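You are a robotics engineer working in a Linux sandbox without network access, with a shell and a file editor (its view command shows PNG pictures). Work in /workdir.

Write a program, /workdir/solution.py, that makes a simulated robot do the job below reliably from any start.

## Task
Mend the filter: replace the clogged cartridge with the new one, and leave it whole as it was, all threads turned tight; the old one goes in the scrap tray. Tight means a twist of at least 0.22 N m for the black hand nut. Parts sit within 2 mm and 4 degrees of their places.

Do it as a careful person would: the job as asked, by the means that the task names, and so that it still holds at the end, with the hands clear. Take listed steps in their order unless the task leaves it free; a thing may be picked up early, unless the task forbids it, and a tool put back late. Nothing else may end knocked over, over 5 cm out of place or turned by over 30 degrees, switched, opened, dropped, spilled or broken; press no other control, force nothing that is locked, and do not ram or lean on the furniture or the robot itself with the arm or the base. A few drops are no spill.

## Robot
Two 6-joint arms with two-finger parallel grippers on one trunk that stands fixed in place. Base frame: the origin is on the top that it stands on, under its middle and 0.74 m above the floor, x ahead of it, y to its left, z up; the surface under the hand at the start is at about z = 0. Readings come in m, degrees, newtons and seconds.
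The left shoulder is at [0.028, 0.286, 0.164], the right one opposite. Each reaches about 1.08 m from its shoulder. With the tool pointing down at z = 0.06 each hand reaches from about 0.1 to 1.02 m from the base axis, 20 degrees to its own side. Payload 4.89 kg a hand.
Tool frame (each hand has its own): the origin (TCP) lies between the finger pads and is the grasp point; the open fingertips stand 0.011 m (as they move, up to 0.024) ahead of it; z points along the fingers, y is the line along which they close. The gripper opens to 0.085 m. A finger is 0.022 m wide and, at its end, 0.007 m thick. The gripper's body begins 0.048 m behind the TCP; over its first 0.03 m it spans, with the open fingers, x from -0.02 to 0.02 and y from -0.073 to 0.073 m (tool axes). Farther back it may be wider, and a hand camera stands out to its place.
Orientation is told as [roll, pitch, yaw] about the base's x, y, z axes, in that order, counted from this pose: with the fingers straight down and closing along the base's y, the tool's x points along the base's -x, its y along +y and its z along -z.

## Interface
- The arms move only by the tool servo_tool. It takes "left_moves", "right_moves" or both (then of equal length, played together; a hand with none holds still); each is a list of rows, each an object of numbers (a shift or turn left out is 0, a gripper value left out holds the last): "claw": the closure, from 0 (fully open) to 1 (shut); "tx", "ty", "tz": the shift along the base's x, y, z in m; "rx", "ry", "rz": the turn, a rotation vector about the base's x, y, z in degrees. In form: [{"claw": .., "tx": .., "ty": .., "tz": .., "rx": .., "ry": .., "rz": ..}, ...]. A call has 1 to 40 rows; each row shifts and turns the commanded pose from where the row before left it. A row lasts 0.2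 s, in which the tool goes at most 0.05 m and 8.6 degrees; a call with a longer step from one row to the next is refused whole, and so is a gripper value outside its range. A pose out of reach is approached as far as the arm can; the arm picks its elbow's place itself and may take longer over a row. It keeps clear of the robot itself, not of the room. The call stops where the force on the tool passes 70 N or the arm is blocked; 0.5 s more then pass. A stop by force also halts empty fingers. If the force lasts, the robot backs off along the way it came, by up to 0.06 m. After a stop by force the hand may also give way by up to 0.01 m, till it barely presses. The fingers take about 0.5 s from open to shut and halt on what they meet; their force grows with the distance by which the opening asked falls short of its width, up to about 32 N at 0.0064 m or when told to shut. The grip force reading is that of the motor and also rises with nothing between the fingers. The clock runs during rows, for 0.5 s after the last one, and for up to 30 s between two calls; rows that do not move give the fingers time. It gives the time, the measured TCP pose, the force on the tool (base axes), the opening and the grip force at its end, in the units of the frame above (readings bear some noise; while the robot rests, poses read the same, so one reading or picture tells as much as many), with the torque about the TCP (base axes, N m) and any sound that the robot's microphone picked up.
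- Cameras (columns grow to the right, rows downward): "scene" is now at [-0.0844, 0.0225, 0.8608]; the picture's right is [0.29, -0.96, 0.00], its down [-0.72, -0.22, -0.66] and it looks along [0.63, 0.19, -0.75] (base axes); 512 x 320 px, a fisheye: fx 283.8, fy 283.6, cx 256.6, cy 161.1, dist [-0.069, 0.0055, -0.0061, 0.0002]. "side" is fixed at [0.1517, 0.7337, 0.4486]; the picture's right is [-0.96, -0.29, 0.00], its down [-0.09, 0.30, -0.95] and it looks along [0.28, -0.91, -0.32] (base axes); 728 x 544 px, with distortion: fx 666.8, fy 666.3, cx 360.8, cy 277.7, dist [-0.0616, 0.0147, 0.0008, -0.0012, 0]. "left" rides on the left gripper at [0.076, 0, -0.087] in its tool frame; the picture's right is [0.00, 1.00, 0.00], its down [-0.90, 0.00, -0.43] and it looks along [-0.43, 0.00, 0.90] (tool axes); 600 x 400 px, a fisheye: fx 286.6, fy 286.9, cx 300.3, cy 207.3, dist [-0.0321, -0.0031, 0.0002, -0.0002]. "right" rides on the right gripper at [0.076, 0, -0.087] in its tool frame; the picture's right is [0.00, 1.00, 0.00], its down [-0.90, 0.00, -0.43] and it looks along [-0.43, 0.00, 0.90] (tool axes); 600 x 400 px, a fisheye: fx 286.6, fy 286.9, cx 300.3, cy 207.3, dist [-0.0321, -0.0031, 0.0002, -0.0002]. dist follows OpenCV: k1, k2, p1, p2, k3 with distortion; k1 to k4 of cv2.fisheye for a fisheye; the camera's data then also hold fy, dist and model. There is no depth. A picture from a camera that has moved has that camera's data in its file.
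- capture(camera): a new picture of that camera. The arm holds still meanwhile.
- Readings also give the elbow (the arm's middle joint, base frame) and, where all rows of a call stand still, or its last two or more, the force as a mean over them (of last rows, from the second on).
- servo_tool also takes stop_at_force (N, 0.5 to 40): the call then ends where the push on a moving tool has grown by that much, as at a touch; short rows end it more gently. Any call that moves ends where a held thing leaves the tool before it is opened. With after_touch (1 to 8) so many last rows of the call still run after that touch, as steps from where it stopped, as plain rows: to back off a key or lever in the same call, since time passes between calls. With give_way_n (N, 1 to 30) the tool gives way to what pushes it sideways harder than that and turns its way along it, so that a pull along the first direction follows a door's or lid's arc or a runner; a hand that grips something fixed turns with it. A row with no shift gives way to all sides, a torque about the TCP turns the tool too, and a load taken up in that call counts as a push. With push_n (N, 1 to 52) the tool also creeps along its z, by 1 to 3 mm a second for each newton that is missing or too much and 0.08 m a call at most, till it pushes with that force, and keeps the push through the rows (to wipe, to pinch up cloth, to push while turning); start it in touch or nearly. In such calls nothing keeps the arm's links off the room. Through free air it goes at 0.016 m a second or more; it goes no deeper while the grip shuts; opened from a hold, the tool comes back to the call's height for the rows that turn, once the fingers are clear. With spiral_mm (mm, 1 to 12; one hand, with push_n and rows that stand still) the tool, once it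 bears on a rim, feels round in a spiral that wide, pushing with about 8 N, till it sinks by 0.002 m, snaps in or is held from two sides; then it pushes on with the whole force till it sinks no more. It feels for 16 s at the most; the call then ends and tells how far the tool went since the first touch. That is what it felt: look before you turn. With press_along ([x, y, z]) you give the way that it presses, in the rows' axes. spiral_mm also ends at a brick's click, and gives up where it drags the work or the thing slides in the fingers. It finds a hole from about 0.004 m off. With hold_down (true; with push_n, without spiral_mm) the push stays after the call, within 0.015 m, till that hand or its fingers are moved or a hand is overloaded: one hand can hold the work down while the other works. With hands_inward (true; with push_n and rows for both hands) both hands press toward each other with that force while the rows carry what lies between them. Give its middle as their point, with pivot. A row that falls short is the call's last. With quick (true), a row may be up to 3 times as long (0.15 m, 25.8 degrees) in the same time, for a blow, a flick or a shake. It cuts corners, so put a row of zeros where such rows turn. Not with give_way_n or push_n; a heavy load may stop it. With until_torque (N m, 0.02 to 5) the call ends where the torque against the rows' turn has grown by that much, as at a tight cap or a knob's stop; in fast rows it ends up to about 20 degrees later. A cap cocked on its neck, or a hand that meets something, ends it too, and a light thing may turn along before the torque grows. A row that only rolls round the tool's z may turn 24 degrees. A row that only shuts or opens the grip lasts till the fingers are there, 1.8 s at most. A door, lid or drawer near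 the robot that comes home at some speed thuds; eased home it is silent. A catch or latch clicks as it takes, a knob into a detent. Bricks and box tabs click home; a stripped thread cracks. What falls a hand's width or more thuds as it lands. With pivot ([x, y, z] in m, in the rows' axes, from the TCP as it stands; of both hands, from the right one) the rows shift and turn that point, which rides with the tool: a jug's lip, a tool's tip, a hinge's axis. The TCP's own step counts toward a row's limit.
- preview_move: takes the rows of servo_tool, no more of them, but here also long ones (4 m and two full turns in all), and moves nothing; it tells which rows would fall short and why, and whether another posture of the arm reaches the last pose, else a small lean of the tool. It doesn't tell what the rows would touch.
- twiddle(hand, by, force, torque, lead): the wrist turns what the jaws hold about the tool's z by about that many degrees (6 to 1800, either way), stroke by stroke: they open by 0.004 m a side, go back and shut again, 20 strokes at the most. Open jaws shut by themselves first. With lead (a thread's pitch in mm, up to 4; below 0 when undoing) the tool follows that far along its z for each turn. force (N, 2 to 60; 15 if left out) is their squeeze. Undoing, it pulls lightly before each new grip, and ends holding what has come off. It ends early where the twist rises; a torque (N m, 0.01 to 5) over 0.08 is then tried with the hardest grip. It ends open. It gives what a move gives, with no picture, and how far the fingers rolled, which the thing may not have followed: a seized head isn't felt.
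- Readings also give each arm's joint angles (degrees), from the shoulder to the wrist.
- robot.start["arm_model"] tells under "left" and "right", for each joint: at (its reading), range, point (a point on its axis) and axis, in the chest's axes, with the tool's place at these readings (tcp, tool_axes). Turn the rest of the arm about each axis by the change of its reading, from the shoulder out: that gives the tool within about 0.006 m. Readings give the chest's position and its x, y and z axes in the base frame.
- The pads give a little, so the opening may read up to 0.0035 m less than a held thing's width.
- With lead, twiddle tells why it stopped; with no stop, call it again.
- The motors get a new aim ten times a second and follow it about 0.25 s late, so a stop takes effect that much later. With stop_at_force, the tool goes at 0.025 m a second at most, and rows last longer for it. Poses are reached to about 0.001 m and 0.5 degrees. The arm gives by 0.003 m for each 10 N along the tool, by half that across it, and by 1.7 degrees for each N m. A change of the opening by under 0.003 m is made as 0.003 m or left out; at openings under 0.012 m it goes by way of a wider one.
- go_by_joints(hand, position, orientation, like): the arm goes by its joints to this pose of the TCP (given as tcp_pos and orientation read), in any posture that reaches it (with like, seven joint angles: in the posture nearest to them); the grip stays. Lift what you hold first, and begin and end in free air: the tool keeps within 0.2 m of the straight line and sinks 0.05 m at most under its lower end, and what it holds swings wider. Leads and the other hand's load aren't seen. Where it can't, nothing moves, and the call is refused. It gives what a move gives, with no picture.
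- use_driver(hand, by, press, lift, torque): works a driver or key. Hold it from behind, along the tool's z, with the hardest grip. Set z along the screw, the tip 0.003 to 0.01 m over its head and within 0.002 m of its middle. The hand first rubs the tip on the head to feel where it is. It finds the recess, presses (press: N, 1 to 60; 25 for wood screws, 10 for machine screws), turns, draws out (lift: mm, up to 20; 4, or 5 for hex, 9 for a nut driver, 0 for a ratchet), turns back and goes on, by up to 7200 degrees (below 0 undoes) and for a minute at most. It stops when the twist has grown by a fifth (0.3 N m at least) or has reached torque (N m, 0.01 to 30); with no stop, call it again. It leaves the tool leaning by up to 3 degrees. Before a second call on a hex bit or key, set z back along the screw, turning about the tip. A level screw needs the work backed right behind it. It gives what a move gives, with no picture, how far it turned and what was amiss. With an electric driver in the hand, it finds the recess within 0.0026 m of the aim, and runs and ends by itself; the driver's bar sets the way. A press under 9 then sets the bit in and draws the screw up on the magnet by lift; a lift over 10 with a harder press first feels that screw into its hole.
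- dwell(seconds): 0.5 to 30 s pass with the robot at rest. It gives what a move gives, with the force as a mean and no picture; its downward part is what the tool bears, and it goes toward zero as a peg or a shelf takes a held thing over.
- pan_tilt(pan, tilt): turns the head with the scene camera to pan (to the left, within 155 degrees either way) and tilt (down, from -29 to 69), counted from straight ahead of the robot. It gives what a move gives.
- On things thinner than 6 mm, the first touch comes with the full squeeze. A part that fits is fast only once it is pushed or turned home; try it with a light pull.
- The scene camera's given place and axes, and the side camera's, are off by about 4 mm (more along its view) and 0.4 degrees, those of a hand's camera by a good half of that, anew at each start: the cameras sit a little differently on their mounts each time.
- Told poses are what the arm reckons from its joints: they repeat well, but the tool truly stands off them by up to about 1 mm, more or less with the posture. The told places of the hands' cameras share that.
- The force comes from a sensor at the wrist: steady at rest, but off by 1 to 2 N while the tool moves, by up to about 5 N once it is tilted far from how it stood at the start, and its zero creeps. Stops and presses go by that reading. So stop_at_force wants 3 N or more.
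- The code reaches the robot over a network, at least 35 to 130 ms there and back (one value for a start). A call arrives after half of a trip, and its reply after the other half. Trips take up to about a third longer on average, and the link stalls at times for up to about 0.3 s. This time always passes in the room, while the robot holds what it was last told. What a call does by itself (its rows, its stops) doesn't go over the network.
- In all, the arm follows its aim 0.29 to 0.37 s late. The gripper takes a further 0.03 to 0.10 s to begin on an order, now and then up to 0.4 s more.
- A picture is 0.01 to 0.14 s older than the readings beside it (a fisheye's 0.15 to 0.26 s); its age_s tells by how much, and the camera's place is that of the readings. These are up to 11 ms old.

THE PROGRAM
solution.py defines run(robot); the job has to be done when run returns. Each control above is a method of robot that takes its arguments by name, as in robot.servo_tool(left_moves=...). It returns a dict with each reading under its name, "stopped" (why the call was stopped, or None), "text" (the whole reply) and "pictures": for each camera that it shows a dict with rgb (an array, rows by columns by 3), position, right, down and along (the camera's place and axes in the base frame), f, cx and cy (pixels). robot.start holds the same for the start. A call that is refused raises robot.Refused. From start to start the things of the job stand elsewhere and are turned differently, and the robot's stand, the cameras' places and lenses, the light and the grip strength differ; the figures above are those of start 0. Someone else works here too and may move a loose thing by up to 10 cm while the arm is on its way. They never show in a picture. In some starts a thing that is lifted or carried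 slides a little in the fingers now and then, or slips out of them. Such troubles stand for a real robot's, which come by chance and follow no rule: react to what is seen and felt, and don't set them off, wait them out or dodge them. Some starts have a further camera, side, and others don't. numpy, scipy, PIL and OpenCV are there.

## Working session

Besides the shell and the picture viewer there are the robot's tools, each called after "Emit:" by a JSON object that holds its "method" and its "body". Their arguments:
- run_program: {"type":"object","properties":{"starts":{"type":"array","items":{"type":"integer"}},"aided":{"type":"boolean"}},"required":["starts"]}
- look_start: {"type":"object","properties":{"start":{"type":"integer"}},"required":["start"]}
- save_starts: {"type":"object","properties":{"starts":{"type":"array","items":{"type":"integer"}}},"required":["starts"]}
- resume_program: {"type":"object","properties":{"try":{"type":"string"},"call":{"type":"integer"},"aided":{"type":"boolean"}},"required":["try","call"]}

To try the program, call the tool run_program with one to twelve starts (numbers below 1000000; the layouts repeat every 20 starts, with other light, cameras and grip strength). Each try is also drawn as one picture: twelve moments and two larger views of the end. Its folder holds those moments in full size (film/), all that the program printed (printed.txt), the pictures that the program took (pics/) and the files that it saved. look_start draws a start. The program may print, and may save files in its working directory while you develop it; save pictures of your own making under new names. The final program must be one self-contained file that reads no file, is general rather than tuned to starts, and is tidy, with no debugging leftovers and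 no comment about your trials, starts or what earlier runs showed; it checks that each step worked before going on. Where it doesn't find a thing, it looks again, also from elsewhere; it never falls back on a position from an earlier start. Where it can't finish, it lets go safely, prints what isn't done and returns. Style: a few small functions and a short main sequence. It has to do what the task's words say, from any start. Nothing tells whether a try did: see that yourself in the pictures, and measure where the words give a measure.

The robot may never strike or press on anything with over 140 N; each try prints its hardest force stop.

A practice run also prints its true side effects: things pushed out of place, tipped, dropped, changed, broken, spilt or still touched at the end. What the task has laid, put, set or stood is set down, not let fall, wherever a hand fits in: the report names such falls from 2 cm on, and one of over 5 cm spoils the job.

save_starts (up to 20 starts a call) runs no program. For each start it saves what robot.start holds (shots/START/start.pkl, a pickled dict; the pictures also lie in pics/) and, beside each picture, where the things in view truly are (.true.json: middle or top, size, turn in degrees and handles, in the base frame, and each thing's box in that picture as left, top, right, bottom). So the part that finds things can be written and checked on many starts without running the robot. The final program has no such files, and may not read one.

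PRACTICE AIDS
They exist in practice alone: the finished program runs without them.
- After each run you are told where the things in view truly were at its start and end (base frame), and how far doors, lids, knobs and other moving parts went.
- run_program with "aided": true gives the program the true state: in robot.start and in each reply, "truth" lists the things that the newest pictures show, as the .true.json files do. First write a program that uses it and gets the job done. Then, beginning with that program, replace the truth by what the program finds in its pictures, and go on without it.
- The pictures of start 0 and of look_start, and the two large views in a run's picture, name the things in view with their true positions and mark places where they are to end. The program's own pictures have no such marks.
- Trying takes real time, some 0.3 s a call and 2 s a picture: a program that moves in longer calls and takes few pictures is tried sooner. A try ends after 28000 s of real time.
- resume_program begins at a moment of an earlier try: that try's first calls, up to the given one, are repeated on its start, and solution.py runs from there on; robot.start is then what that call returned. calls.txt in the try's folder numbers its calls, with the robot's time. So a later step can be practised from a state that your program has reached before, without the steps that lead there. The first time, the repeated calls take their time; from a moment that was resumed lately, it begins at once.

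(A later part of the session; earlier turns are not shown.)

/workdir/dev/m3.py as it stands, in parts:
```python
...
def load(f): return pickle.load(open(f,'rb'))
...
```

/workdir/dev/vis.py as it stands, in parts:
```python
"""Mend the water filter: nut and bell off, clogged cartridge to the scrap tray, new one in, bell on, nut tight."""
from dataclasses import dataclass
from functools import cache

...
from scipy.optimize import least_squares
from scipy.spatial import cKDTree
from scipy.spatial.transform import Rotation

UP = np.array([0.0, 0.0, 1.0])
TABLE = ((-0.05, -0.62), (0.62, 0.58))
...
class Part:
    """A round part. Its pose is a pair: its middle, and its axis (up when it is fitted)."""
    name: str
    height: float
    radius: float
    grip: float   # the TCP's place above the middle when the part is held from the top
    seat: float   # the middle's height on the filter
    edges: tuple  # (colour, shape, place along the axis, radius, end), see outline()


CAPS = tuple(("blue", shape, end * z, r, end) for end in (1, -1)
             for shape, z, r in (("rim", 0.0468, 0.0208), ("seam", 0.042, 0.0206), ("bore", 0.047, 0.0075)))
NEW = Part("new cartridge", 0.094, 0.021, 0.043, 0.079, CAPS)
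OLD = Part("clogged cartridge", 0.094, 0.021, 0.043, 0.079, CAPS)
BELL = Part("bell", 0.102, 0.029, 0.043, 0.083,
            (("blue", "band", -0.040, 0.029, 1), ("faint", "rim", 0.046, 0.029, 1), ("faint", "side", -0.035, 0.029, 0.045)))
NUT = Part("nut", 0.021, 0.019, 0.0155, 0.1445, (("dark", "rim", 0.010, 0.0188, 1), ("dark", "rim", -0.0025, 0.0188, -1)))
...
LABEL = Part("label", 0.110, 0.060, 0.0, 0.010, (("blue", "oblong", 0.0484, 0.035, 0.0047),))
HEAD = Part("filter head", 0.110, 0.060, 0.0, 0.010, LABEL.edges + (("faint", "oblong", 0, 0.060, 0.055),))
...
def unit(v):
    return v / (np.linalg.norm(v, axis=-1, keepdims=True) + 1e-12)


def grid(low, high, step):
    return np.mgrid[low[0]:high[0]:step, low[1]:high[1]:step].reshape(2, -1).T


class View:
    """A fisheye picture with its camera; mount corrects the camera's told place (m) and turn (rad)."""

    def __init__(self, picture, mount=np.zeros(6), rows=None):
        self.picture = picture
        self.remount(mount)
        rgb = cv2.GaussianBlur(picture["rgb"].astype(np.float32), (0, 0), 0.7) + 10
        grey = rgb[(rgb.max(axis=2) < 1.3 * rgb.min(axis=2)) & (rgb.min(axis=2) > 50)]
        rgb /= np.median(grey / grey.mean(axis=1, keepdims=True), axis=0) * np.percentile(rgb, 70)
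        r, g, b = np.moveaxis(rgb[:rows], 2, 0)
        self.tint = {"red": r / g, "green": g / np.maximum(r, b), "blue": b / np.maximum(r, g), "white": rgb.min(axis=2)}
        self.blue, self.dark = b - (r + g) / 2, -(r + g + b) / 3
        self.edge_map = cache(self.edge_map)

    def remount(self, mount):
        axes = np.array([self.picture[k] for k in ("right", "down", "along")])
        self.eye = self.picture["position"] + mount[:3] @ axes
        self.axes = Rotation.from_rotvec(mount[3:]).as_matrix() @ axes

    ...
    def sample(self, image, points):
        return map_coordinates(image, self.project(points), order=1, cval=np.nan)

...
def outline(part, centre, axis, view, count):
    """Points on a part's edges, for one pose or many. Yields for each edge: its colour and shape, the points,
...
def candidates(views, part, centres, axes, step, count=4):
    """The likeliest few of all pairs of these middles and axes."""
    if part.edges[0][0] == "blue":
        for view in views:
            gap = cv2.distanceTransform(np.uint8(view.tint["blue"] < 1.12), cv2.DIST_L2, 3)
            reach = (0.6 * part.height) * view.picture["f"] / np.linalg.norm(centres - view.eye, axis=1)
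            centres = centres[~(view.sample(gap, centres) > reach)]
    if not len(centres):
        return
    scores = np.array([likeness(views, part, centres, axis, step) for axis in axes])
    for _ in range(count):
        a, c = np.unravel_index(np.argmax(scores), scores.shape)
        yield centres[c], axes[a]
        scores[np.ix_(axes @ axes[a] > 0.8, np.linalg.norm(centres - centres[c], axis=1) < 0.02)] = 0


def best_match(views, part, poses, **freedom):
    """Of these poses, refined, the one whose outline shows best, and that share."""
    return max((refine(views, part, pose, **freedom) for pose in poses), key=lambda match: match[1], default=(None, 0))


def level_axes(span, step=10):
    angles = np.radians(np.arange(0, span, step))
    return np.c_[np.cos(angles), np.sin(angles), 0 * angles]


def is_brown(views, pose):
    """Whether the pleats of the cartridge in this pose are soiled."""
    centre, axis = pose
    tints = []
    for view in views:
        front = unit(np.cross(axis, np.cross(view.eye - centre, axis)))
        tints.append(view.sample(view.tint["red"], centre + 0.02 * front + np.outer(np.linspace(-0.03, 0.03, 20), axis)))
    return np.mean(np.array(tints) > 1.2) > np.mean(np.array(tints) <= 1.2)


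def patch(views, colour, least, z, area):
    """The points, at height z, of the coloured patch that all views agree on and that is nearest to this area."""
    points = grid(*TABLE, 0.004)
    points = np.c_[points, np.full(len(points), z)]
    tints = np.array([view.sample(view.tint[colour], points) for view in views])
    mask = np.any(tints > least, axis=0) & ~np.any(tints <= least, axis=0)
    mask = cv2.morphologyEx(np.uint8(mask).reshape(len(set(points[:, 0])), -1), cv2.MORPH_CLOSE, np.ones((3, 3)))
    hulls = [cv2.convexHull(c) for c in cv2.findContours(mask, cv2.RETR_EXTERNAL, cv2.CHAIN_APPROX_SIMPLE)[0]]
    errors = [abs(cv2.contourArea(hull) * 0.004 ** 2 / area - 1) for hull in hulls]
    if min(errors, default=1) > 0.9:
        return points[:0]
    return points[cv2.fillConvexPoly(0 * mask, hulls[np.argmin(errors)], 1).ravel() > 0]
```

```bash
cd /workdir && python3 - <<'EOF'
s=open('dev/vis.py').read()
s=s.replace('''from dataclasses import dataclass
''','''from contextlib import suppress
from dataclasses import dataclass
''').replace('from scipy.spatial import cKDTree\n','')
s=s.replace('''        self.tint = {"red": r / g, "green": g / np.maximum(r, b), "blue": b / np.maximum(r, g), "white": rgb.min(axis=2)}
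''','''        self.tint = {"red": r / g * np.minimum(b / g, 1), "green": g / np.maximum(r, b), "blue": b / np.maximum(r, g),
                     "brown": r / g, "white": rgb.min(axis=2)}
''').replace('view.tint["red"], centre','view.tint["brown"], centre')
s=s.replace('''def level_axes(span''','''def resting_match(views, part, poses):
    """The best match among poses in which the part stands upright or lies level."""
    poses = list(poses)
    turn = 0.1 if poses and is_lying(poses[0]) else 0
    return best_match(views, part, poses, shift=(0.01, 0.01, 0.002 if part.grip else 0), lean=(turn, turn, 0))


def is_lying(pose):
    return abs(pose[1][2]) < 0.7


def sight(views, part, pose):
    """The pose of a resting part close to the given pose, or None where it isn't there."""
    centres = pose[0] + lifted(grid((-0.012, -0.012), (0.013, 0.013), 0.003), 0)
    pose, share = resting_match(views, part, [pose, *candidates(views, part, centres, pose[1][None], 0.003, 2)])
    return pose if share > part.sure else None


def search(views, part):
    """Poses anywhere on the table in which the part seems to rest, the likeliest first."""
    postures = [(part.seat, level_axes(360))] if part is HEAD else [
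        (part.height / 2 + 0.004, UP[None]), (part.radius + 0.003, level_axes(180 if part.edges is CAPS else 360))]
    matches = [resting_match(views, part, [pose]) for z, axes in postures
               for pose in candidates(views, part, lifted(grid(*TABLE, 0.006), z), axes, 0.006)]
    return [pose for pose, share in sorted(matches, key=lambda match: -match[1])
            if share > 0.6 * part.sure and (part.edges is not CAPS or is_brown(views, pose) == (part is OLD))]


def level_axes(span''')
s=s.replace('''class View:''','''def lifted(points, z):
    return np.c_[points[:, :2], np.full(len(points), z)]


class View:''')
s=s.replace('''    points = grid(*TABLE, 0.004)
    points = np.c_[points, np.full(len(points), z)]
''','''    points = lifted(grid(*TABLE, 0.004), z)
''')
s=s.replace('''    edges: tuple  # (colour, shape, place along the axis, radius, end), see outline()
''','''    edges: tuple  # (colour, shape, place along the axis, radius, end), see outline()
    sure: float = 0.55  # the share of its outline that has to show
''')
s=s.replace('''("faint", "side", -0.035, 0.029, 0.045)))''','''("faint", "side", -0.035, 0.029, 0.045)), 0.35)''')
s=s.replace('''    if part.edges[0][0] == "blue":
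        for view in views:''','''    centres = centres[np.any([np.isfinite(view.sample(view.dark, centres)) for view in views], axis=0)]
    if part.edges[0][0] == "blue":
        for view in views:''')
open('dev/vis.py','w').write(s)
EOF
cat > dev/ctl.py <<'EOF'


PITCH = 0.00125   # the thread's advance in one turn
THREAD = 0.0075   # how far above its seat the nut comes free
CLEAR = 0.168     # what passes at this height clears the filter's rod
TWIST = 0.33      # the torque to tighten to, with a margin over the 0.22 N m asked
WRIST = 156       # how far the wrist rolls either way
ROW = ("tx", "ty", "tz", "rx", "ry", "rz")
# The open hand as balls (x, y, z, radius) about the TCP: fingers, knuckles, camera, body and wrist.
HAND = np.array([[0, 0.048, 0, 0.014], [0, -0.048, 0, 0.014], [0, 0.058, 0.045, 0.02], [0, -0.058, 0.045, 0.02],
                 [-0.08, 0, 0.105, 0.035], [0, 0, 0.1, 0.045], [0, 0, 0.17, 0.045], [0, 0, 0.26, 0.07]])
# Things to keep clear of are posts (x, y, top, radius); these are the robot's own mast and shoulders.
ROBOT = np.array([[0.03, 0, 0.8, 0.06], [0.06, 0.42, 0.2, 0.2], [0.06, -0.42, 0.2, 0.2]])
LOOKOUTS = (((0.26, 0.14), (0.26, -0.14)), ((0.42, 0.1), (0.42, -0.1)),
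            ((0.36, 0.36), (0.3, 0.16)), ((0.36, -0.36), (0.3, -0.16)))


class Trouble(Exception):
    """A step did not work out."""


def wrap(angle):
    return (angle + 180) % 360 - 180


def bearing(direction):
    return np.degrees(np.arctan2(direction[1], direction[0]))


def attitude(stance):
    """The turn of a stance, which is a tool pose as x, y, z, roll, pitch and yaw."""
    return Rotation.from_euler("xyz", stance[..., 3:], degrees=True)


def raised(stance, by):
    return stance + [0, 0, by, 0, 0, 0]


def backed(stance, by):
    return stance + np.r_[attitude(stance).apply(by * UP), 0, 0, 0]


def rows_through(stances, step, turn):
    """Rows that lead from stance to stance, no longer than step and turn, with a halt at each corner."""
    rows = []
    for start, end in zip(stances, stances[1:]):
        shift, angles = np.split(end - start, 2)
        way = np.linspace(start, end, int(max(np.linalg.norm(shift) / step, np.linalg.norm(angles) / turn)) + 2)
        turns = (attitude(way[1:]) * attitude(way[:-1]).inv()).as_rotvec(degrees=True)
        rows += [dict(zip(ROW, row)) for row in np.c_[np.diff(way[:, :3], axis=0), turns].tolist()] + [{}]
    return rows[:-1]


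class Arm:
    def __init__(self, robot, readings, name, side):
        self.robot, self.readings, self.name, self.side = robot, readings, name, side
        self.mount = np.zeros(6)  # the correction of its camera
        self.bias = np.zeros(2)   # from where this camera puts the head by its label to the rod
        self.load = None          # the part in the fingers
        self.hold = None          # that part's pose relative to the tool

    def __getitem__(self, reading):
        return np.array(self.readings[f"{self.name}_{reading}"])

    @property
    def stance(self):
        joints, (roll, pitch, yaw) = self["joint angles"], self["orientation"]
        wound = self.side * (joints[-1] - joints[0])
        return np.r_[self["tcp_pos"], roll, pitch, wound + wrap(yaw - wound)]

    def aim(self, place, yaw=None, pitch=0, roll=0):
        """The stance at this place, with the yaw counted the way the wrist gets there; by default it rolls to its middle."""
        out = np.array(place[:2]) - (0.06, 0.42 * self.side)
        middle = bearing(out) + self.side * np.degrees(np.arcsin(min(1, 0.134 / np.linalg.norm(out))))
        return np.r_[place, roll, pitch, middle + (0 if yaw is None else wrap(yaw - middle))]

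    def holding(self, centre, yaw):
        """The stance that holds the load upright with its middle at this place."""
        offset, (x, y, z) = self.hold
        roll, pitch = np.degrees([np.arctan2(y, z), -np.arcsin(x)])
        return self.aim(centre - attitude(np.r_[centre, roll, pitch, yaw]).apply(offset), yaw, pitch, roll)

    def holds(self, part):
        return abs(self["width"] - 2 * part.radius) < 0.003

    def send(self, rows, **options):
        """Play the rows, and tell whether something stopped them."""
        for first in range(0, len(rows), 40):
            self.readings.update(self.robot.servo_tool(**{f"{self.name}_moves": rows[first:first + 40]}, **options))
            if self.load and (not self.holds(self.load) or "left the tool" in str(self.readings["stopped"])):
                raise Trouble(f"the {self.load.name} slipped out of the fingers")
            if self.readings["stopped"]:
                return True
        return False

    def move(self, *stances, step=0.03, **options):
        self.send(rows_through([self.stance, *stances], step, 8), **options)
        miss = np.abs(self.stance - stances[-1])
        if miss[:3].max() > 0.003 or miss[3:].max() > 3:
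            raise Trouble(f"the {self.name} hand fell short of its aim")

    def feel(self, stance):
        """Go gently toward the stance, as far as the first touch."""
        return self.send(rows_through([self.stance, stance], 0.0025, 8), stop_at_force=4)

    def route(self, goal):
        """The corners of a way to the goal that passes over everything on the table."""
        start = self.stance
        if np.linalg.norm((goal - start)[:2]) < 0.015 and np.abs(goal - start)[3:].max() < 10:
            return [np.r_[goal[:2], start[2], goal[3:]], goal]
        z = max(start[2], goal[2], CLEAR + (self.load.height / 2 + self.load.grip if self.load else 0.03))
        return [raised(start, z - start[2]), raised(goal, z - goal[2]), goal]

    def travel(self, goal):
        self.move(*self.route(goal))

    def reaches(self, goal):
        rows = rows_through([self.stance, *self.route(backed(goal, 0.05)), goal], 0.1, 20)
        return "fall short" not in self.robot.preview_move(**{f"{self.name}_moves": rows[:40]})["text"]

    def park(self):
        self.travel(self.aim([0.55, 0.36 * self.side, 0.42]))

    def look(self, rows=None):
        self.send([{}])
        return View(self.robot.capture(camera=self.name)["pictures"][self.name], self.mount, rows)

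    def grip(self, part):
        self.send([{"claw": 1}])
        if not self.holds(part):
            raise Trouble(f"the fingers missed the {part.name}")

    def take(self, part, pose):
        """Grip the part in this pose; the fingers centre it between them."""
        inverse = attitude(self.stance).inv()
        self.hold = inverse.apply(pose[0] - self["tcp_pos"]) * [1, 0, 1], unit(inverse.apply(pose[1]) * [1, 0, 1])
        self.grip(part)
        self.load = part

    def check_hold(self):
        """See how the load sits in the fingers by now."""
        views, frame, tcp = [self.look()], attitude(self.stance).as_matrix(), self["tcp_pos"]
        pose = tcp + frame @ self.hold[0], frame @ self.hold[1]
        slides = grid((-0.018, -0.024), (0.019, 0.025), 0.003) @ frame.T[::2]
        axes = Rotation.from_rotvec(np.outer(range(-24, 25, 4), frame[:, 1]), degrees=True).apply(pose[1])
        freedom = dict(shift=(0.003, 0.0005, 0.003), lean=(0.05, 0.005, 0.05), frame=frame)
        seen, share = refine(views, self.load, pose, **freedom)
        slid, slid_share = best_match(views, self.load, candidates(views, self.load, pose[0] + slides, axes, 0.003), **freedom)
        if slid_share > share + 0.1:
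            seen, share = slid, slid_share
        if share > 0.7 * self.load.sure:
            self.hold = (seen[0] - tcp) @ frame, seen[1] @ frame

    def release(self):
        """Let go and draw back."""
        self.load = None
        self.send([{"claw": 0}])
        self.move(backed(self.stance, 0.04))


class Mender:
    def __init__(self, robot):
        readings = dict(robot.start)
        self.robot = robot
        self.arm, self.idle = Arm(robot, readings, "left", 1), Arm(robot, readings, "right", -1)
        self.mounted = {NUT, BELL, OLD}  # the parts that are on the rod
        self.poses = {}                  # where the other parts were last seen
        self.posts = {"robot": ROBOT}    # what else stands on the table
        self.rod = None

    # Looking

    def survey(self, lookouts):
        views = []
        for place in sorted(lookouts, key=lambda place: np.linalg.norm(place - self.arm.stance[:2])):
            with suppress(Trouble):
                self.arm.travel(self.arm.aim([*place, 0.38], 0))
            views.append(self.arm.look(rows=245))
        for name, colour, least, z, area in (("tray", "red", 1.2, 0.02, 0.0215), ("board", "green", 1.12, 0.01, 0.029),
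                                             ("leaflet", "white", 1.12, 0, 0.05)):
            points = patch(views, colour, least, z, area)
            if len(points) and name not in self.posts:
                slope = 1.4 * (points[:, 0] - points[:, 0].min()) * (name == "leaflet")
                self.posts[name] = np.c_[points[:, :2], np.clip(slope, 0.03, 0.27), 0 * slope][::5]
        return views

    def guesses(self, part):
        """Where the part was last seen, then where it seems to be from one pair of lookouts after another."""
        if part in self.poses:
            yield self.poses.pop(part)
        for lookouts in LOOKOUTS:
            poses = search(self.survey(lookouts), part)
            others = [pose[0] for other, pose in self.poses.items() if other is not HEAD]
            taken = np.vstack([*others, self.posts.get("leaflet", ROBOT)[:, :3]])[:, :2]
            yield from [pose for pose in poses if np.linalg.norm(taken - pose[0][:2], axis=1).min() > 0.03][:3]

    def home_in(self, part, approach):
        """Approach the part and look, till it shows where it was expected. Gives its pose."""
        for pose in self.guesses(part):
            for _ in range(4):
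                seen = sight([self.arm.look()], LABEL if part is HEAD else part, pose) if approach(pose) else None
                if seen is None:
                    break
                if np.linalg.norm(seen[0] - pose[0]) < 0.002:
                    self.poses[part] = seen
                    return seen
                pose = seen
        raise Trouble(f"the {part.name} is nowhere to be seen within reach")

    def over_filter(self, z):
        """Bring the tool over the rod, with its camera on the label's side."""
        def approach(pose):
            stance = self.arm.aim([*pose[0][:2], z], bearing(-pose[1]))
            self.arm.travel(stance)
            return True
        self.rod = self.home_in(HEAD, approach)[0][:2] + self.arm.bias

    def over_part(self, part):
        """Bring an open hand over a loose part, ready to take it. Gives the part's pose."""
        def approach(pose):
            for _ in range(2):
                stance = self.roomiest(part, grasps(self.arm, part, pose))
                if stance is not None:
                    self.arm.travel(backed(stance, 0.04))
                    return True
                self.change_arms()
            return False
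        return self.home_in(part, approach)

    def calibrate(self):
        """Learn how the working arm's camera sits, by looking at the nut from three sides."""
        arm, views = self.arm, []
        self.over_filter(0.26)
        front, middle = arm.stance[5], arm.aim([*self.rod, 0])[5]
        for yaw, z in ((front, 0.26), (middle + 120, 0.26), (middle + 120, 0.2), (middle - 120, 0.26),
                       (middle - 120, 0.2), (front, 0.2)):
            arm.move(arm.aim([*self.rod, z], yaw))
            views.append(arm.look())

        def pose_of(x):
            for view in views:
                view.remount(x[2:])
            return np.r_[self.rod + x[:2], NUT.seat], UP
        x, share = fit(views, NUT, pose_of, np.repeat([0.01, 0.002, 0.004], [2, 3, 3]), (12, 6, 3, 2, 2))
        rod, head = pose_of(x)[0][:2], sight(views[::5], LABEL, self.poses.pop(HEAD))
        if share < 0.6 or head is None or np.linalg.norm(rod - head[0][:2]) > 0.002:
            raise Trouble("the views of the nut do not agree")
        arm.mount, arm.bias, self.poses[HEAD] = x[2:], rod - head[0][:2], head

    def find_tray(self):
        """The outline of the scrap tray."""
        places = [self.posts["tray"][:, :2].mean(axis=0) + (0.04, 0)] if "tray" in self.posts else []
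        for place in places + [place for pair in LOOKOUTS for place in pair]:
            stance = self.arm.aim([*place, 0.32], 0)
            if self.arm.reaches(stance):
                self.arm.travel(stance)
                points = patch([self.arm.look()], "red", 1.2, 0.03, 0.0215)
                if abs(len(points) * 0.004 ** 2 / 0.0215 - 1) < 0.25:
                    self.posts["tray"] = np.c_[points, np.zeros(len(points))][::5]
                    return cv2.convexHull(np.float32(points[:, :2]))
        raise Trouble("the scrap tray is nowhere to be seen")

    # Room

    def room(self, balls, but):
        """How far each of these balls stays from everything on the table but one part."""
        posts = list(self.posts.values())
        for part, (centre, axis) in self.poses.items():
            if part is HEAD:
                posts += [[*centre[:2], 0.04, 0.085], [*centre[:2], 0.155, 0.03]]
            elif part is not but:
                posts += [[*(centre + end * part.height * axis)[:2], 2 * centre[2], part.radius] for end in (-0.4, 0, 0.4)]
        posts = np.vstack(posts)
        beside = np.linalg.norm(balls[:, None, :2] - posts[:, :2], axis=2) - posts[:, 3]
        return np.maximum(beside, balls[:, 2:3] - posts[:, 2]).min(axis=1) - balls[:, 3]

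    def roomiest(self, part, stances):
        """Of these stances, one in reach that leaves the hand room and takes little turning; else None."""
        def merit(stance):
            balls = np.c_[stance[:3] + attitude(stance).apply(HAND[:, :3]), HAND[:, 3]]
            strain = abs(stance[5] - self.arm.aim(stance[:3])[5]) + 2 * abs(stance[5] - self.arm.stance[5])
            return np.minimum(self.room(balls, part), 0.025).sum() - 1e-5 * strain
        return next(filter(self.arm.reaches, sorted(stances, key=merit, reverse=True)[:8]), None)

    def change_arms(self):
        self.arm.park()
        self.arm, self.idle = self.idle, self.arm

    # Handling

    def pick(self, part):
        """Take the part by its top, from the filter or from the table; what lies is stood up first."""
        if part in self.mounted:
            return self.take_off(part)
        pose, arm = self.over_part(part), self.arm
        stance = min(grasps(arm, part, pose), key=lambda stance: abs(stance[5] - arm.stance[5]))
        arm.move(backed(stance, 0.035), stance, step=0.005, stop_at_force=6)
        seen = sight([arm.look()], part, pose)
        if seen is None or np.linalg.norm(seen[0] - pose[0]) > 0.004:
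            raise Trouble(f"the {part.name} is not between the fingers")
        arm.take(part, (seen[0], seen[1] * np.sign(seen[1] @ attitude(stance).apply(UP))))
        del self.poses[part]
        if is_lying(pose):
            self.set_aside(part)
            self.pick(part)

    def take_off(self, part):
        arm, z = self.arm, part.seat
        self.over_filter(0.2)
        self.mounted.remove(part)
        if part is NUT:
            z = self.unscrew()
        else:
            arm.move(*arm.route(arm.aim([*self.rod, z + part.grip], arm.stance[5])), step=0.005, stop_at_force=6)
        arm.take(part, (np.r_[self.rod, z], UP))
        arm.move(raised(arm.stance, 0.025), step=0.005)

    def set_down(self, part, places, floor):
        """Stand the held part at the first of these places that the hand gets to."""
        arm = self.arm
        for place in places:
            centre = np.r_[place, floor + part.height / 2]
            stance = self.roomiest(part, [arm.holding(centre, arm.stance[5] + turn) for turn in range(0, 360, 30)])
            if stance is not None:
                arm.travel(raised(stance, 0.045))
                arm.check_hold()
                stance = arm.holding(centre, stance[5])
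                arm.move(raised(stance, 0.035))
                arm.feel(raised(stance, -0.01))
                if arm.stance[2] - stance[2] < 0.008:
                    self.poses[part] = centre, UP
                    return arm.release()
        raise Trouble(f"there is no place for the {part.name}")

    def set_aside(self, part):
        spots = grid((0.12, -0.24), (0.41, 0.25), 0.02)
        merit = np.minimum(self.room(np.c_[spots, 0 * spots], part), 0.08) - 0.03 * np.linalg.norm(spots - (0.3, 0), axis=1)
        self.set_down(part, spots[np.argsort(-merit)[:12]], 0)

    def put_on(self, part):
        """Thread the held part onto the rod, down to where it rests, and let go."""
        arm, rest = self.arm, part.seat + (THREAD if part is NUT else 0)
        self.over_filter(CLEAR + part.height / 2 + part.grip + 0.005)
        arm.check_hold()
        home = arm.holding(np.r_[self.rod, rest], arm.stance[5])
        for _ in range(2):
            arm.move(raised(home, CLEAR - rest + part.height / 2))
        for _ in range(3):
            arm.feel(raised(arm.stance, home[2] - arm.stance[2] - 0.006))
            gap = arm.stance[2] - home[2]
            on_rod_end = gap > min(0.014, part.height / 4)
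            if gap < 0.003:
                break
            if on_rod_end:
                arm.send([{}] * 3, push_n=8, spiral_mm=4)
            else:
                arm.send(wobble(), push_n=5)
        if on_rod_end:
            raise Trouble(f"the {part.name} does not go onto the rod")
        self.mounted.add(part)
        arm.release()

    def check_seated(self, part):
        """Feel with the fingertips, either side of the rod, that the part is right down."""
        arm = self.arm
        home = arm.aim([*self.rod, part.seat + part.height / 2 + 0.0235], arm.stance[5])
        arm.move(raised(home, 0.025))
        arm.send([{"claw": 0.7}])
        arm.feel(raised(home, -0.004))
        gap = arm.stance[2] - home[2]
        arm.move(raised(home, 0.025))
        arm.send([{"claw": 0}])
        if abs(gap) > 0.0025:
            raise Trouble(f"the {part.name} is not on its seat")

    # The nut

    def stroke(self, z, way, press, pace, **options):
        """Take the nut, its middle at z, with the wrist wound back, and turn it through the wrist's range: way 1 undoes.
        Pressing down keeps the filter from turning along. Tells whether the turn was stopped."""
        arm = self.arm
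        start = arm.aim([*self.rod, z + NUT.grip]) - [0, 0, 0, 0, 0, way * WRIST]
        arm.send([{"claw": 0.3}] + [{"rz": (start[5] - arm.stance[5]) / 14}] * 14)
        arm.move(start, step=0.005, stop_at_force=6)
        arm.grip(NUT)
        arm.send([{"tz": -press}])
        return arm.send([{"rz": way * pace, "tz": way * pace * PITCH / 360}] * (2 * WRIST // pace), **options)

    def unscrew(self):
        """Undo the nut till a light pull lifts it. Gives the height at which it is held then."""
        arm, z = self.arm, NUT.seat
        for count in range(12):
            self.stroke(min(z, NUT.seat + THREAD), 1, *((0, 24) if count else (0.004, 12)))
            z += PITCH * WRIST / 180
            if not count:
                arm.send([{"tz": 0.004}])
            if z > NUT.seat + THREAD + 0.0005:
                arm.send([{"tz": 0.003}, {}, {}])
                if arm["contact_force"][2] > -2.5:
                    return arm.stance[2] - NUT.grip
                arm.send([{"tz": -0.003}])
        raise Trouble("the nut does not come off")

    def screw_on(self):
        self.over_filter(0.2)
        for count in range(12):
            z = NUT.seat + max(THREAD - count * PITCH * WRIST / 180, 0)
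            if self.stroke(z, -1, 0.0015, 8, until_torque=0.12) and self.tighten():
                return
        raise Trouble("the nut does not draw tight")

    def tighten(self):
        """With a fresh grip, turn the nut in small steps till the twist is reached."""
        arm = self.arm
        arm.send([{"tz": 0.0015}, {"claw": 0.3}])
        arm.move(arm.aim([*self.rod, arm.stance[2]]))
        slack, twist = arm["ft_torque"][2], 0
        arm.grip(NUT)
        arm.send([{"tz": -0.004}])
        for _ in range(14):
            arm.send([{"rz": -float(np.clip(50 * (TWIST - twist), 2, 5))}, {}, {}])
            twist = arm["ft_torque"][2] - slack
            if twist >= TWIST:
                break
        arm.send([{"rz": 1}, {"tz": 0.004}])
        return twist > 0.85 * TWIST

    # The steps

    def prepare(self):
        for arm in sorted((self.arm, self.idle), key=lambda arm: -arm.side * arm.stance[1]):
            arm.park()
        for _ in range(2):
            self.change_arms()
            if not self.arm.mount.any():
                self.calibrate()

    def remove(self, part):
        if part not in self.mounted and not is_lying(self.over_part(part)):
            if self.room(np.r_[self.poses[part][0][:2], 0, part.radius][None], part)[0] > 0:
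                return
        self.pick(part)
        self.set_aside(part)

    def scrap(self, part):
        if not self.is_scrapped(part):
            self.pick(part)
            middle = cv2.minAreaRect(self.find_tray() * 1000)[0]
            self.set_down(part, [np.array(middle) / 1000], 0.003)
            if not self.is_scrapped(part):
                raise Trouble(f"the {part.name} is not in the tray")

    def is_scrapped(self, part):
        if part in self.mounted:
            return False
        centre = self.over_part(part)[0]
        return cv2.pointPolygonTest(self.find_tray(), centre[:2].tolist(), True) > 0.02

    def refit(self, part):
        self.pick(part)
        self.put_on(part)
        self.check_seated(part)

    def fasten(self, part):
        self.pick(part)
        self.put_on(part)
        self.screw_on()
        self.arm.release()
        self.over_filter(0.2)
        pose, share = refine([self.arm.look()], part, (np.r_[self.rod, part.seat], UP), shift=(0.0003, 0.0003, 0.003), lean=0)
        if share < part.sure or abs(pose[0][2] - part.seat) > 0.002:
            raise Trouble("the nut is tight, but not down on the bell")

    def recover(self, part):
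        """After a mishap, free the hand and note where the part is likely to be."""
        arm = self.arm
        if arm.load:
            arm.load = None
            arm.send([{}] * 5)
            if arm.holds(part):
                arm.load = part
                return self.set_aside(part)
            if np.linalg.norm(arm.stance[:2] - self.rod) < 0.02:
                self.mounted.add(part)
        arm.release()

    def persist(self, step, *part):
        """Try a step till it has worked, and tell whether it did."""
        for _ in range(6):
            try:
                step(*part)
                return True
            except (Trouble, self.robot.Refused) as trouble:
                print(f"Setback: {trouble}.")
                for _ in range(2):
                    with suppress(Trouble, self.robot.Refused):
                        self.recover(self.arm.load)
                        break
        return False


def grasps(arm, part, pose):
    """The stances in which a loose part can be taken: from the top, or aslant where it lies, to be stood up."""
    centre, axis = pose
    if not is_lying(pose):
        return [arm.aim(centre + part.grip * UP, arm.stance[5] + turn) for turn in range(0, 360, 30)]
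    tops = (axis, -axis) if part.edges is CAPS else (axis,)
    return [arm.aim(centre + 0.2 * part.height * top + (0.029 - part.radius) * UP, bearing(top), 45) for top in tops]


def run(robot):
    mender = Mender(robot)
    steps = [("find the filter", mender.prepare),
             ("take the nut off", mender.remove, NUT),
             ("take the bell off", mender.remove, BELL),
             ("put the clogged cartridge in the scrap tray", mender.scrap, OLD),
             ("fit the new cartridge", mender.refit, NEW),
             ("put the bell back", mender.refit, BELL),
             ("screw the nut tight", mender.fasten, NUT),
             ("make sure that the clogged cartridge is still in the tray", mender.scrap, OLD)]
    while steps and mender.persist(*steps[0][1:]):
        steps.pop(0)
    with suppress(Trouble, robot.Refused):
        mender.arm.release()
        mender.arm.park()
    print(f"Not done: {'; '.join(step[0] for step in steps)}." if steps else "The filter is mended.")
EOF
cat > dev/hooks.py <<'EOF'


# ---- dev logging ----
import time, pickle, traceback
np.set_printoptions(suppress=True, precision=1, linewidth=220, floatmode='fixed')
_S = dict(depth=0, clock=0, truth={}, n=0, r={})
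def _log(*a):
    if 'f' not in _S: _S['f'] = open('log.txt', 'w')
    print(f"{_S['n']:4d} {_S['clock']:6.1f}", ' ' * _S['depth'], *a, file=_S['f'], flush=True)
_N = {'nut': 'black hand nut', 'bell': 'clear filter bell', 'label': 'water filter head', 'filter head': 'water filter head'}
def _err(part, pose):
    t = _S['truth'].get(_N.get(part.name, part.name))
    if pose is None: return 'None' + (f" true {t['centre']} tilt {t['tilt']}" if t else '')
    s = f"{pose[0] * 1000} ax {np.degrees(pose[1][:2]) if pose[1][2] > .9 else (round(bearing(pose[1])), round(np.degrees(np.arcsin(pose[1][2]))))}"
    return s + (f" ERR {(pose[0] - t['centre']) * 1000} tilt {t['tilt']}" if t else '')
class _Spy:
    def __init__(s, r): s._r = r; s.start = r.start; s.Refused = r.Refused
    def __getattr__(s, k):
        def f(**kw):
            _S['n'] += 1
            r = getattr(s._r, k)(**kw)
            _S['clock'] = r.get('clock', _S['clock'])
            if k == 'capture':
                _S['truth'] = {t['name']: t for t in r.get('truth') or [] if 'centre' in t}
            if k == 'preview_move' and 'short' in r['text']: _log('preview:', r['text'][:110])
            if k == 'servo_tool':
                h = 'left' if 'left_moves' in kw else 'right'; rows = kw[h + '_moves']; o = {a: b for a, b in kw.items() if 'moves' not in a}
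                ex = ' | '.join(l for l in r['text'].split('\n') if not l.startswith(('left_', 'right_', 'chest', 'head pan', 'clock')))
                if o or ex or (len(rows[0]) < 6 and rows != [{}]):
                    _log(h[0], len(rows), {a: round(b, 4) for a, b in rows[0].items()} if len(rows[0]) < 6 else '', o or '', 'p', np.array(r[h + '_tcp_pos']) * 1000, r[h + '_orientation'], 'F', r[h + '_contact_force'], 'T', r[h + '_ft_torque'], 'w', r[h + '_width'], ex.replace("; the commanded pose now lies on the row's line, as far along as the tool got", '')[:260])
            return r
        return f
def _trace(cls, name):
    g = getattr(cls, name)
    def f(self, *a, **k):
        _log('>', name, *[x.name for x in a if isinstance(x, Part)]); _S['depth'] += 1
        try: return g(self, *a, **k)
        except Exception as e:
            if not hasattr(e, 'told'): e.told = 1; _log('!!', repr(e), self.arm.stance * [1e3, 1e3, 1e3, 1, 1, 1], '' if isinstance(e, Trouble) else traceback.format_exc())
            raise
        finally:
            _S['depth'] -= 1
            if name == 'calibrate': _log('mount', self.arm.mount * 1000, 'bias', (self.arm.bias * 1000).round(2).tolist())
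    setattr(cls, name, f)
for _n in 'survey over_filter over_part calibrate find_tray change_arms pick take_off set_down put_on check_seated unscrew screw_on tighten remove scrap refit fasten recover prepare'.split():
    if hasattr(Mender, _n): _trace(Mender, _n)
_rm = resting_match
def resting_match(views, part, poses):
    p, q = _rm(views, part, poses); _log('match', part.name, f'{q:.2f}', _err(part, p)); return p, q
_se = search
def search(views, part):
    t = time.process_time(); r = _se(views, part); _log('search', part.name, len(r), f'{time.process_time() - t:.1f}s'); return r
_rf = refine
def refine(views, part, pose, **k):
    p, q = _rf(views, part, pose, **k); _S.setdefault('q', []).append(round(float(q), 2))
    if np.ndim(k.get('lean')) == 0: _log('refine', part.name, f'{q:.2f}', _err(part, p))
    return p, q
_ft = fit
def fit(views, part, pose_of, spread, spans):
    x, q = _ft(views, part, pose_of, spread, spans)
    if len(views) > 4: _log('cal share', f'{q:.2f}', _err(part, pose_of(x)))
    return x, q
_ch = Arm.check_hold
def _check(self, *a):
    h = self.hold; _S['q'] = []; r = _ch(self, *a); R = attitude(self.stance)
    _log('hold', self.load.name, _S['q'], h[0] * 1000, np.degrees(h[1][:2]), '->', self.hold[0] * 1000, np.degrees(self.hold[1][:2]), '|', _err(self.load, (self['tcp_pos'] + R.apply(self.hold[0]), R.apply(self.hold[1]))))
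    return r
Arm.check_hold = _check
_lk = Arm.look
def _look(self, *a, **k):
    v = _lk(self, *a, **k)
    _S['r'][_S['n']] = dict(cam=self.name, mount=self.mount, stance=self.stance, truth=_S['truth'], load=self.load and self.load.name, hold=self.hold, by=[f.name for f in traceback.extract_stack()[-6:-1]])
    pickle.dump(_S['r'], open('looks.pkl', 'wb')); return v
Arm.look = _look
_run = run
def run(robot): _run(_Spy(robot)); _log('END')
EOF
cat > mk.sh <<'EOF'
cd /workdir; cat dev/vis.py dev/ctl.py "$@" > solution.py; python3 -c "import solution"
EOF
sh mk.sh dev/hooks.py; tail -5 runs/007_start25/calls.txt | cut -c1-200
```

```text
136 24.9 s preview_move
137 24.9 s preview_move
138 25.0 s preview_move
139 25.0 s preview_move
140 27.7 s servo_tool
```

Emit:
{"method": "run_program", "body": {"starts": [1,25,18], "aided": true}}

```text
start 1: the program crashed; ended at 356 s after 199 calls; force stops 0; side effects: filter bell is still touched; picture: runs/008_start1/film.png
truly, at the start (base frame, m): water filter head middle [0.356, -0.036, 0.076], turned -138.0 degrees; new cartridge middle [0.271, 0.211, 0.057], turned -55.0 degrees; clear filter bell middle [0.356, -0.036, 0.083], turned -138.0 degrees; black hand nut middle [0.356, -0.036, 0.144], turned -138.0 degrees; clogged cartridge middle [0.356, -0.036, 0.079], turned -138.0 degrees; scrap tray top [0.312, -0.25, 0.003], turned -110.0 degrees; water filter leaflet middle [0.568, 0.058, 0.133], turned -91.0 degrees; scrap tray middle [0.312, -0.25, 0.015], turned -110.0 degrees; small green board middle [0.313, 0.219, 0.005], turned -89.0 degrees
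truly, at the end (base frame, m): water filter head middle [0.355, -0.034, 0.076], turned -137.0 degrees; new cartridge middle [0.355, -0.034, 0.079], turned 169.0 degrees; clear filter bell middle [0.356, -0.034, 0.091], turned -137.0 degrees; black hand nut middle [0.222, 0.059, 0.011], turned -161.0 degrees; clogged cartridge middle [0.311, -0.249, 0.051], turned -120.0 degrees; scrap tray top [0.312, -0.25, 0.003], turned -110.0 degrees; water filter leaflet middle [0.568, 0.058, 0.133], turned -91.0 degrees; scrap tray middle [0.312, -0.25, 0.015], turned -110.0 degrees; small green board middle [0.313, 0.219, 0.005], turned -89.0 degrees
Traceback (most recent call last):
  File "solution.py", line 884, in run
    def run(robot): _run(_Spy(robot)); _log('END')
                    ~~~~^^^^^^^^^^^^^
  File "solution.py", line 803, in run
    while steps and mender.persist(*steps[0][1:]):
                    ~~~~~~~~~~~~~~^^^^^^^^^^^^^^^
  File "solution.py", line 773, in persist
    step(*part)
    ~~~~^^^^^^^
  File "solution.py", line 845, in f
    try: return g(self, *a, **k)
                ~^^^^^^^^^^^^^^^
  File "solution.py", line 743, in refit
    self.put_on(part)
    ~~~~~~~~~~~^^^^^^
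  File "solution.py", line 845, in f
    try: return g(self, *a, **k)
                ~^^^^^^^^^^^^^^^
  File "solution.py", line 639, in put_on
    arm.send(wobble(), push_n=5)
             ^^^^^^
NameError: name 'wobble' is not defined

start 25: the program ran to its end; ended at 555 s after 341 calls; force stops 4, the hardest at 130 N; side effects: none; picture: runs/008_start25/film.png
truly, at the start (base frame, m): water filter head middle [0.332, 0.096, 0.076], turned -83.0 degrees; new cartridge middle [0.141, 0.197, 0.021], turned -12.0 degrees; clear filter bell middle [0.332, 0.096, 0.083], turned -83.0 degrees; black hand nut middle [0.332, 0.096, 0.144], turned -83.0 degrees; clogged cartridge middle [0.332, 0.096, 0.079], turned -83.0 degrees; scrap tray top [0.345, -0.083, 0.003], turned -95.0 degrees; water filter leaflet middle [0.608, 0.137, 0.133], turned -92.0 degrees; small green board middle [0.34, 0.31, 0.005], turned -90.0 degrees; scrap tray middle [0.345, -0.083, 0.015], turned -95.0 degrees
truly, at the end (base frame, m): water filter head middle [0.332, 0.096, 0.076], turned -83.0 degrees; new cartridge middle [0.144, 0.119, 0.021], turned -30.0 degrees; clear filter bell middle [0.179, -0.099, 0.051], turned -83.0 degrees; black hand nut middle [0.179, 0.0, 0.011], turned -12.0 degrees; clogged cartridge middle [0.346, -0.083, 0.051], turned -92.0 degrees; scrap tray top [0.345, -0.083, 0.003], turned -95.0 degrees; tall coffee glass middle [0.485, -0.52, 0.066], turned -90.0 degrees; water filter leaflet middle [0.608, 0.137, 0.133], turned -92.0 degrees; glass holder middle [0.39, -0.497, 0.035], turned -90.0 degrees
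Setback: the clogged cartridge slipped out of the fingers.
Setback: the new cartridge is not between the fingers.
Setback: the new cartridge slipped out of the fingers.
Setback: the left hand fell short of its aim.
Setback: the left hand fell short of its aim.
Setback: the left hand fell short of its aim.
Setback: the left hand fell short of its aim.
Not done: fit the new cartridge; put the bell back; screw the nut tight; make sure that the clogged cartridge is still in the tray.

start 18: the program ran to its end; ended at 546 s after 283 calls; force stops 0; side effects: none; picture: runs/008_start18/film.png
truly, at the start (base frame, m): water filter head middle [0.144, -0.033, 0.076], turned -58.0 degrees; new cartridge middle [0.344, 0.158, 0.057], turned -109.0 degrees; clear filter bell middle [0.144, -0.033, 0.083], turned -58.0 degrees; black hand nut middle [0.144, -0.033, 0.144], turned -58.0 degrees; clogged cartridge middle [0.144, -0.033, 0.079], turned -58.0 degrees; scrap tray top [0.333, -0.239, 0.003], turned -88.0 degrees; water filter leaflet middle [0.545, 0.046, 0.133], turned -90.0 degrees; small green board middle [0.301, 0.191, 0.005], turned -106.0 degrees
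truly, at the end (base frame, m): water filter head middle [0.144, -0.032, 0.076], turned -57.0 degrees; new cartridge middle [0.144, -0.032, 0.079], turned -75.0 degrees; clear filter bell middle [0.145, -0.031, 0.083], turned -57.0 degrees; black hand nut middle [0.144, -0.032, 0.145], turned -123.0 degrees; clogged cartridge middle [0.331, -0.242, 0.051], turned -90.0 degrees; scrap tray top [0.333, -0.239, 0.003], turned -88.0 degrees
The filter is mended.
```

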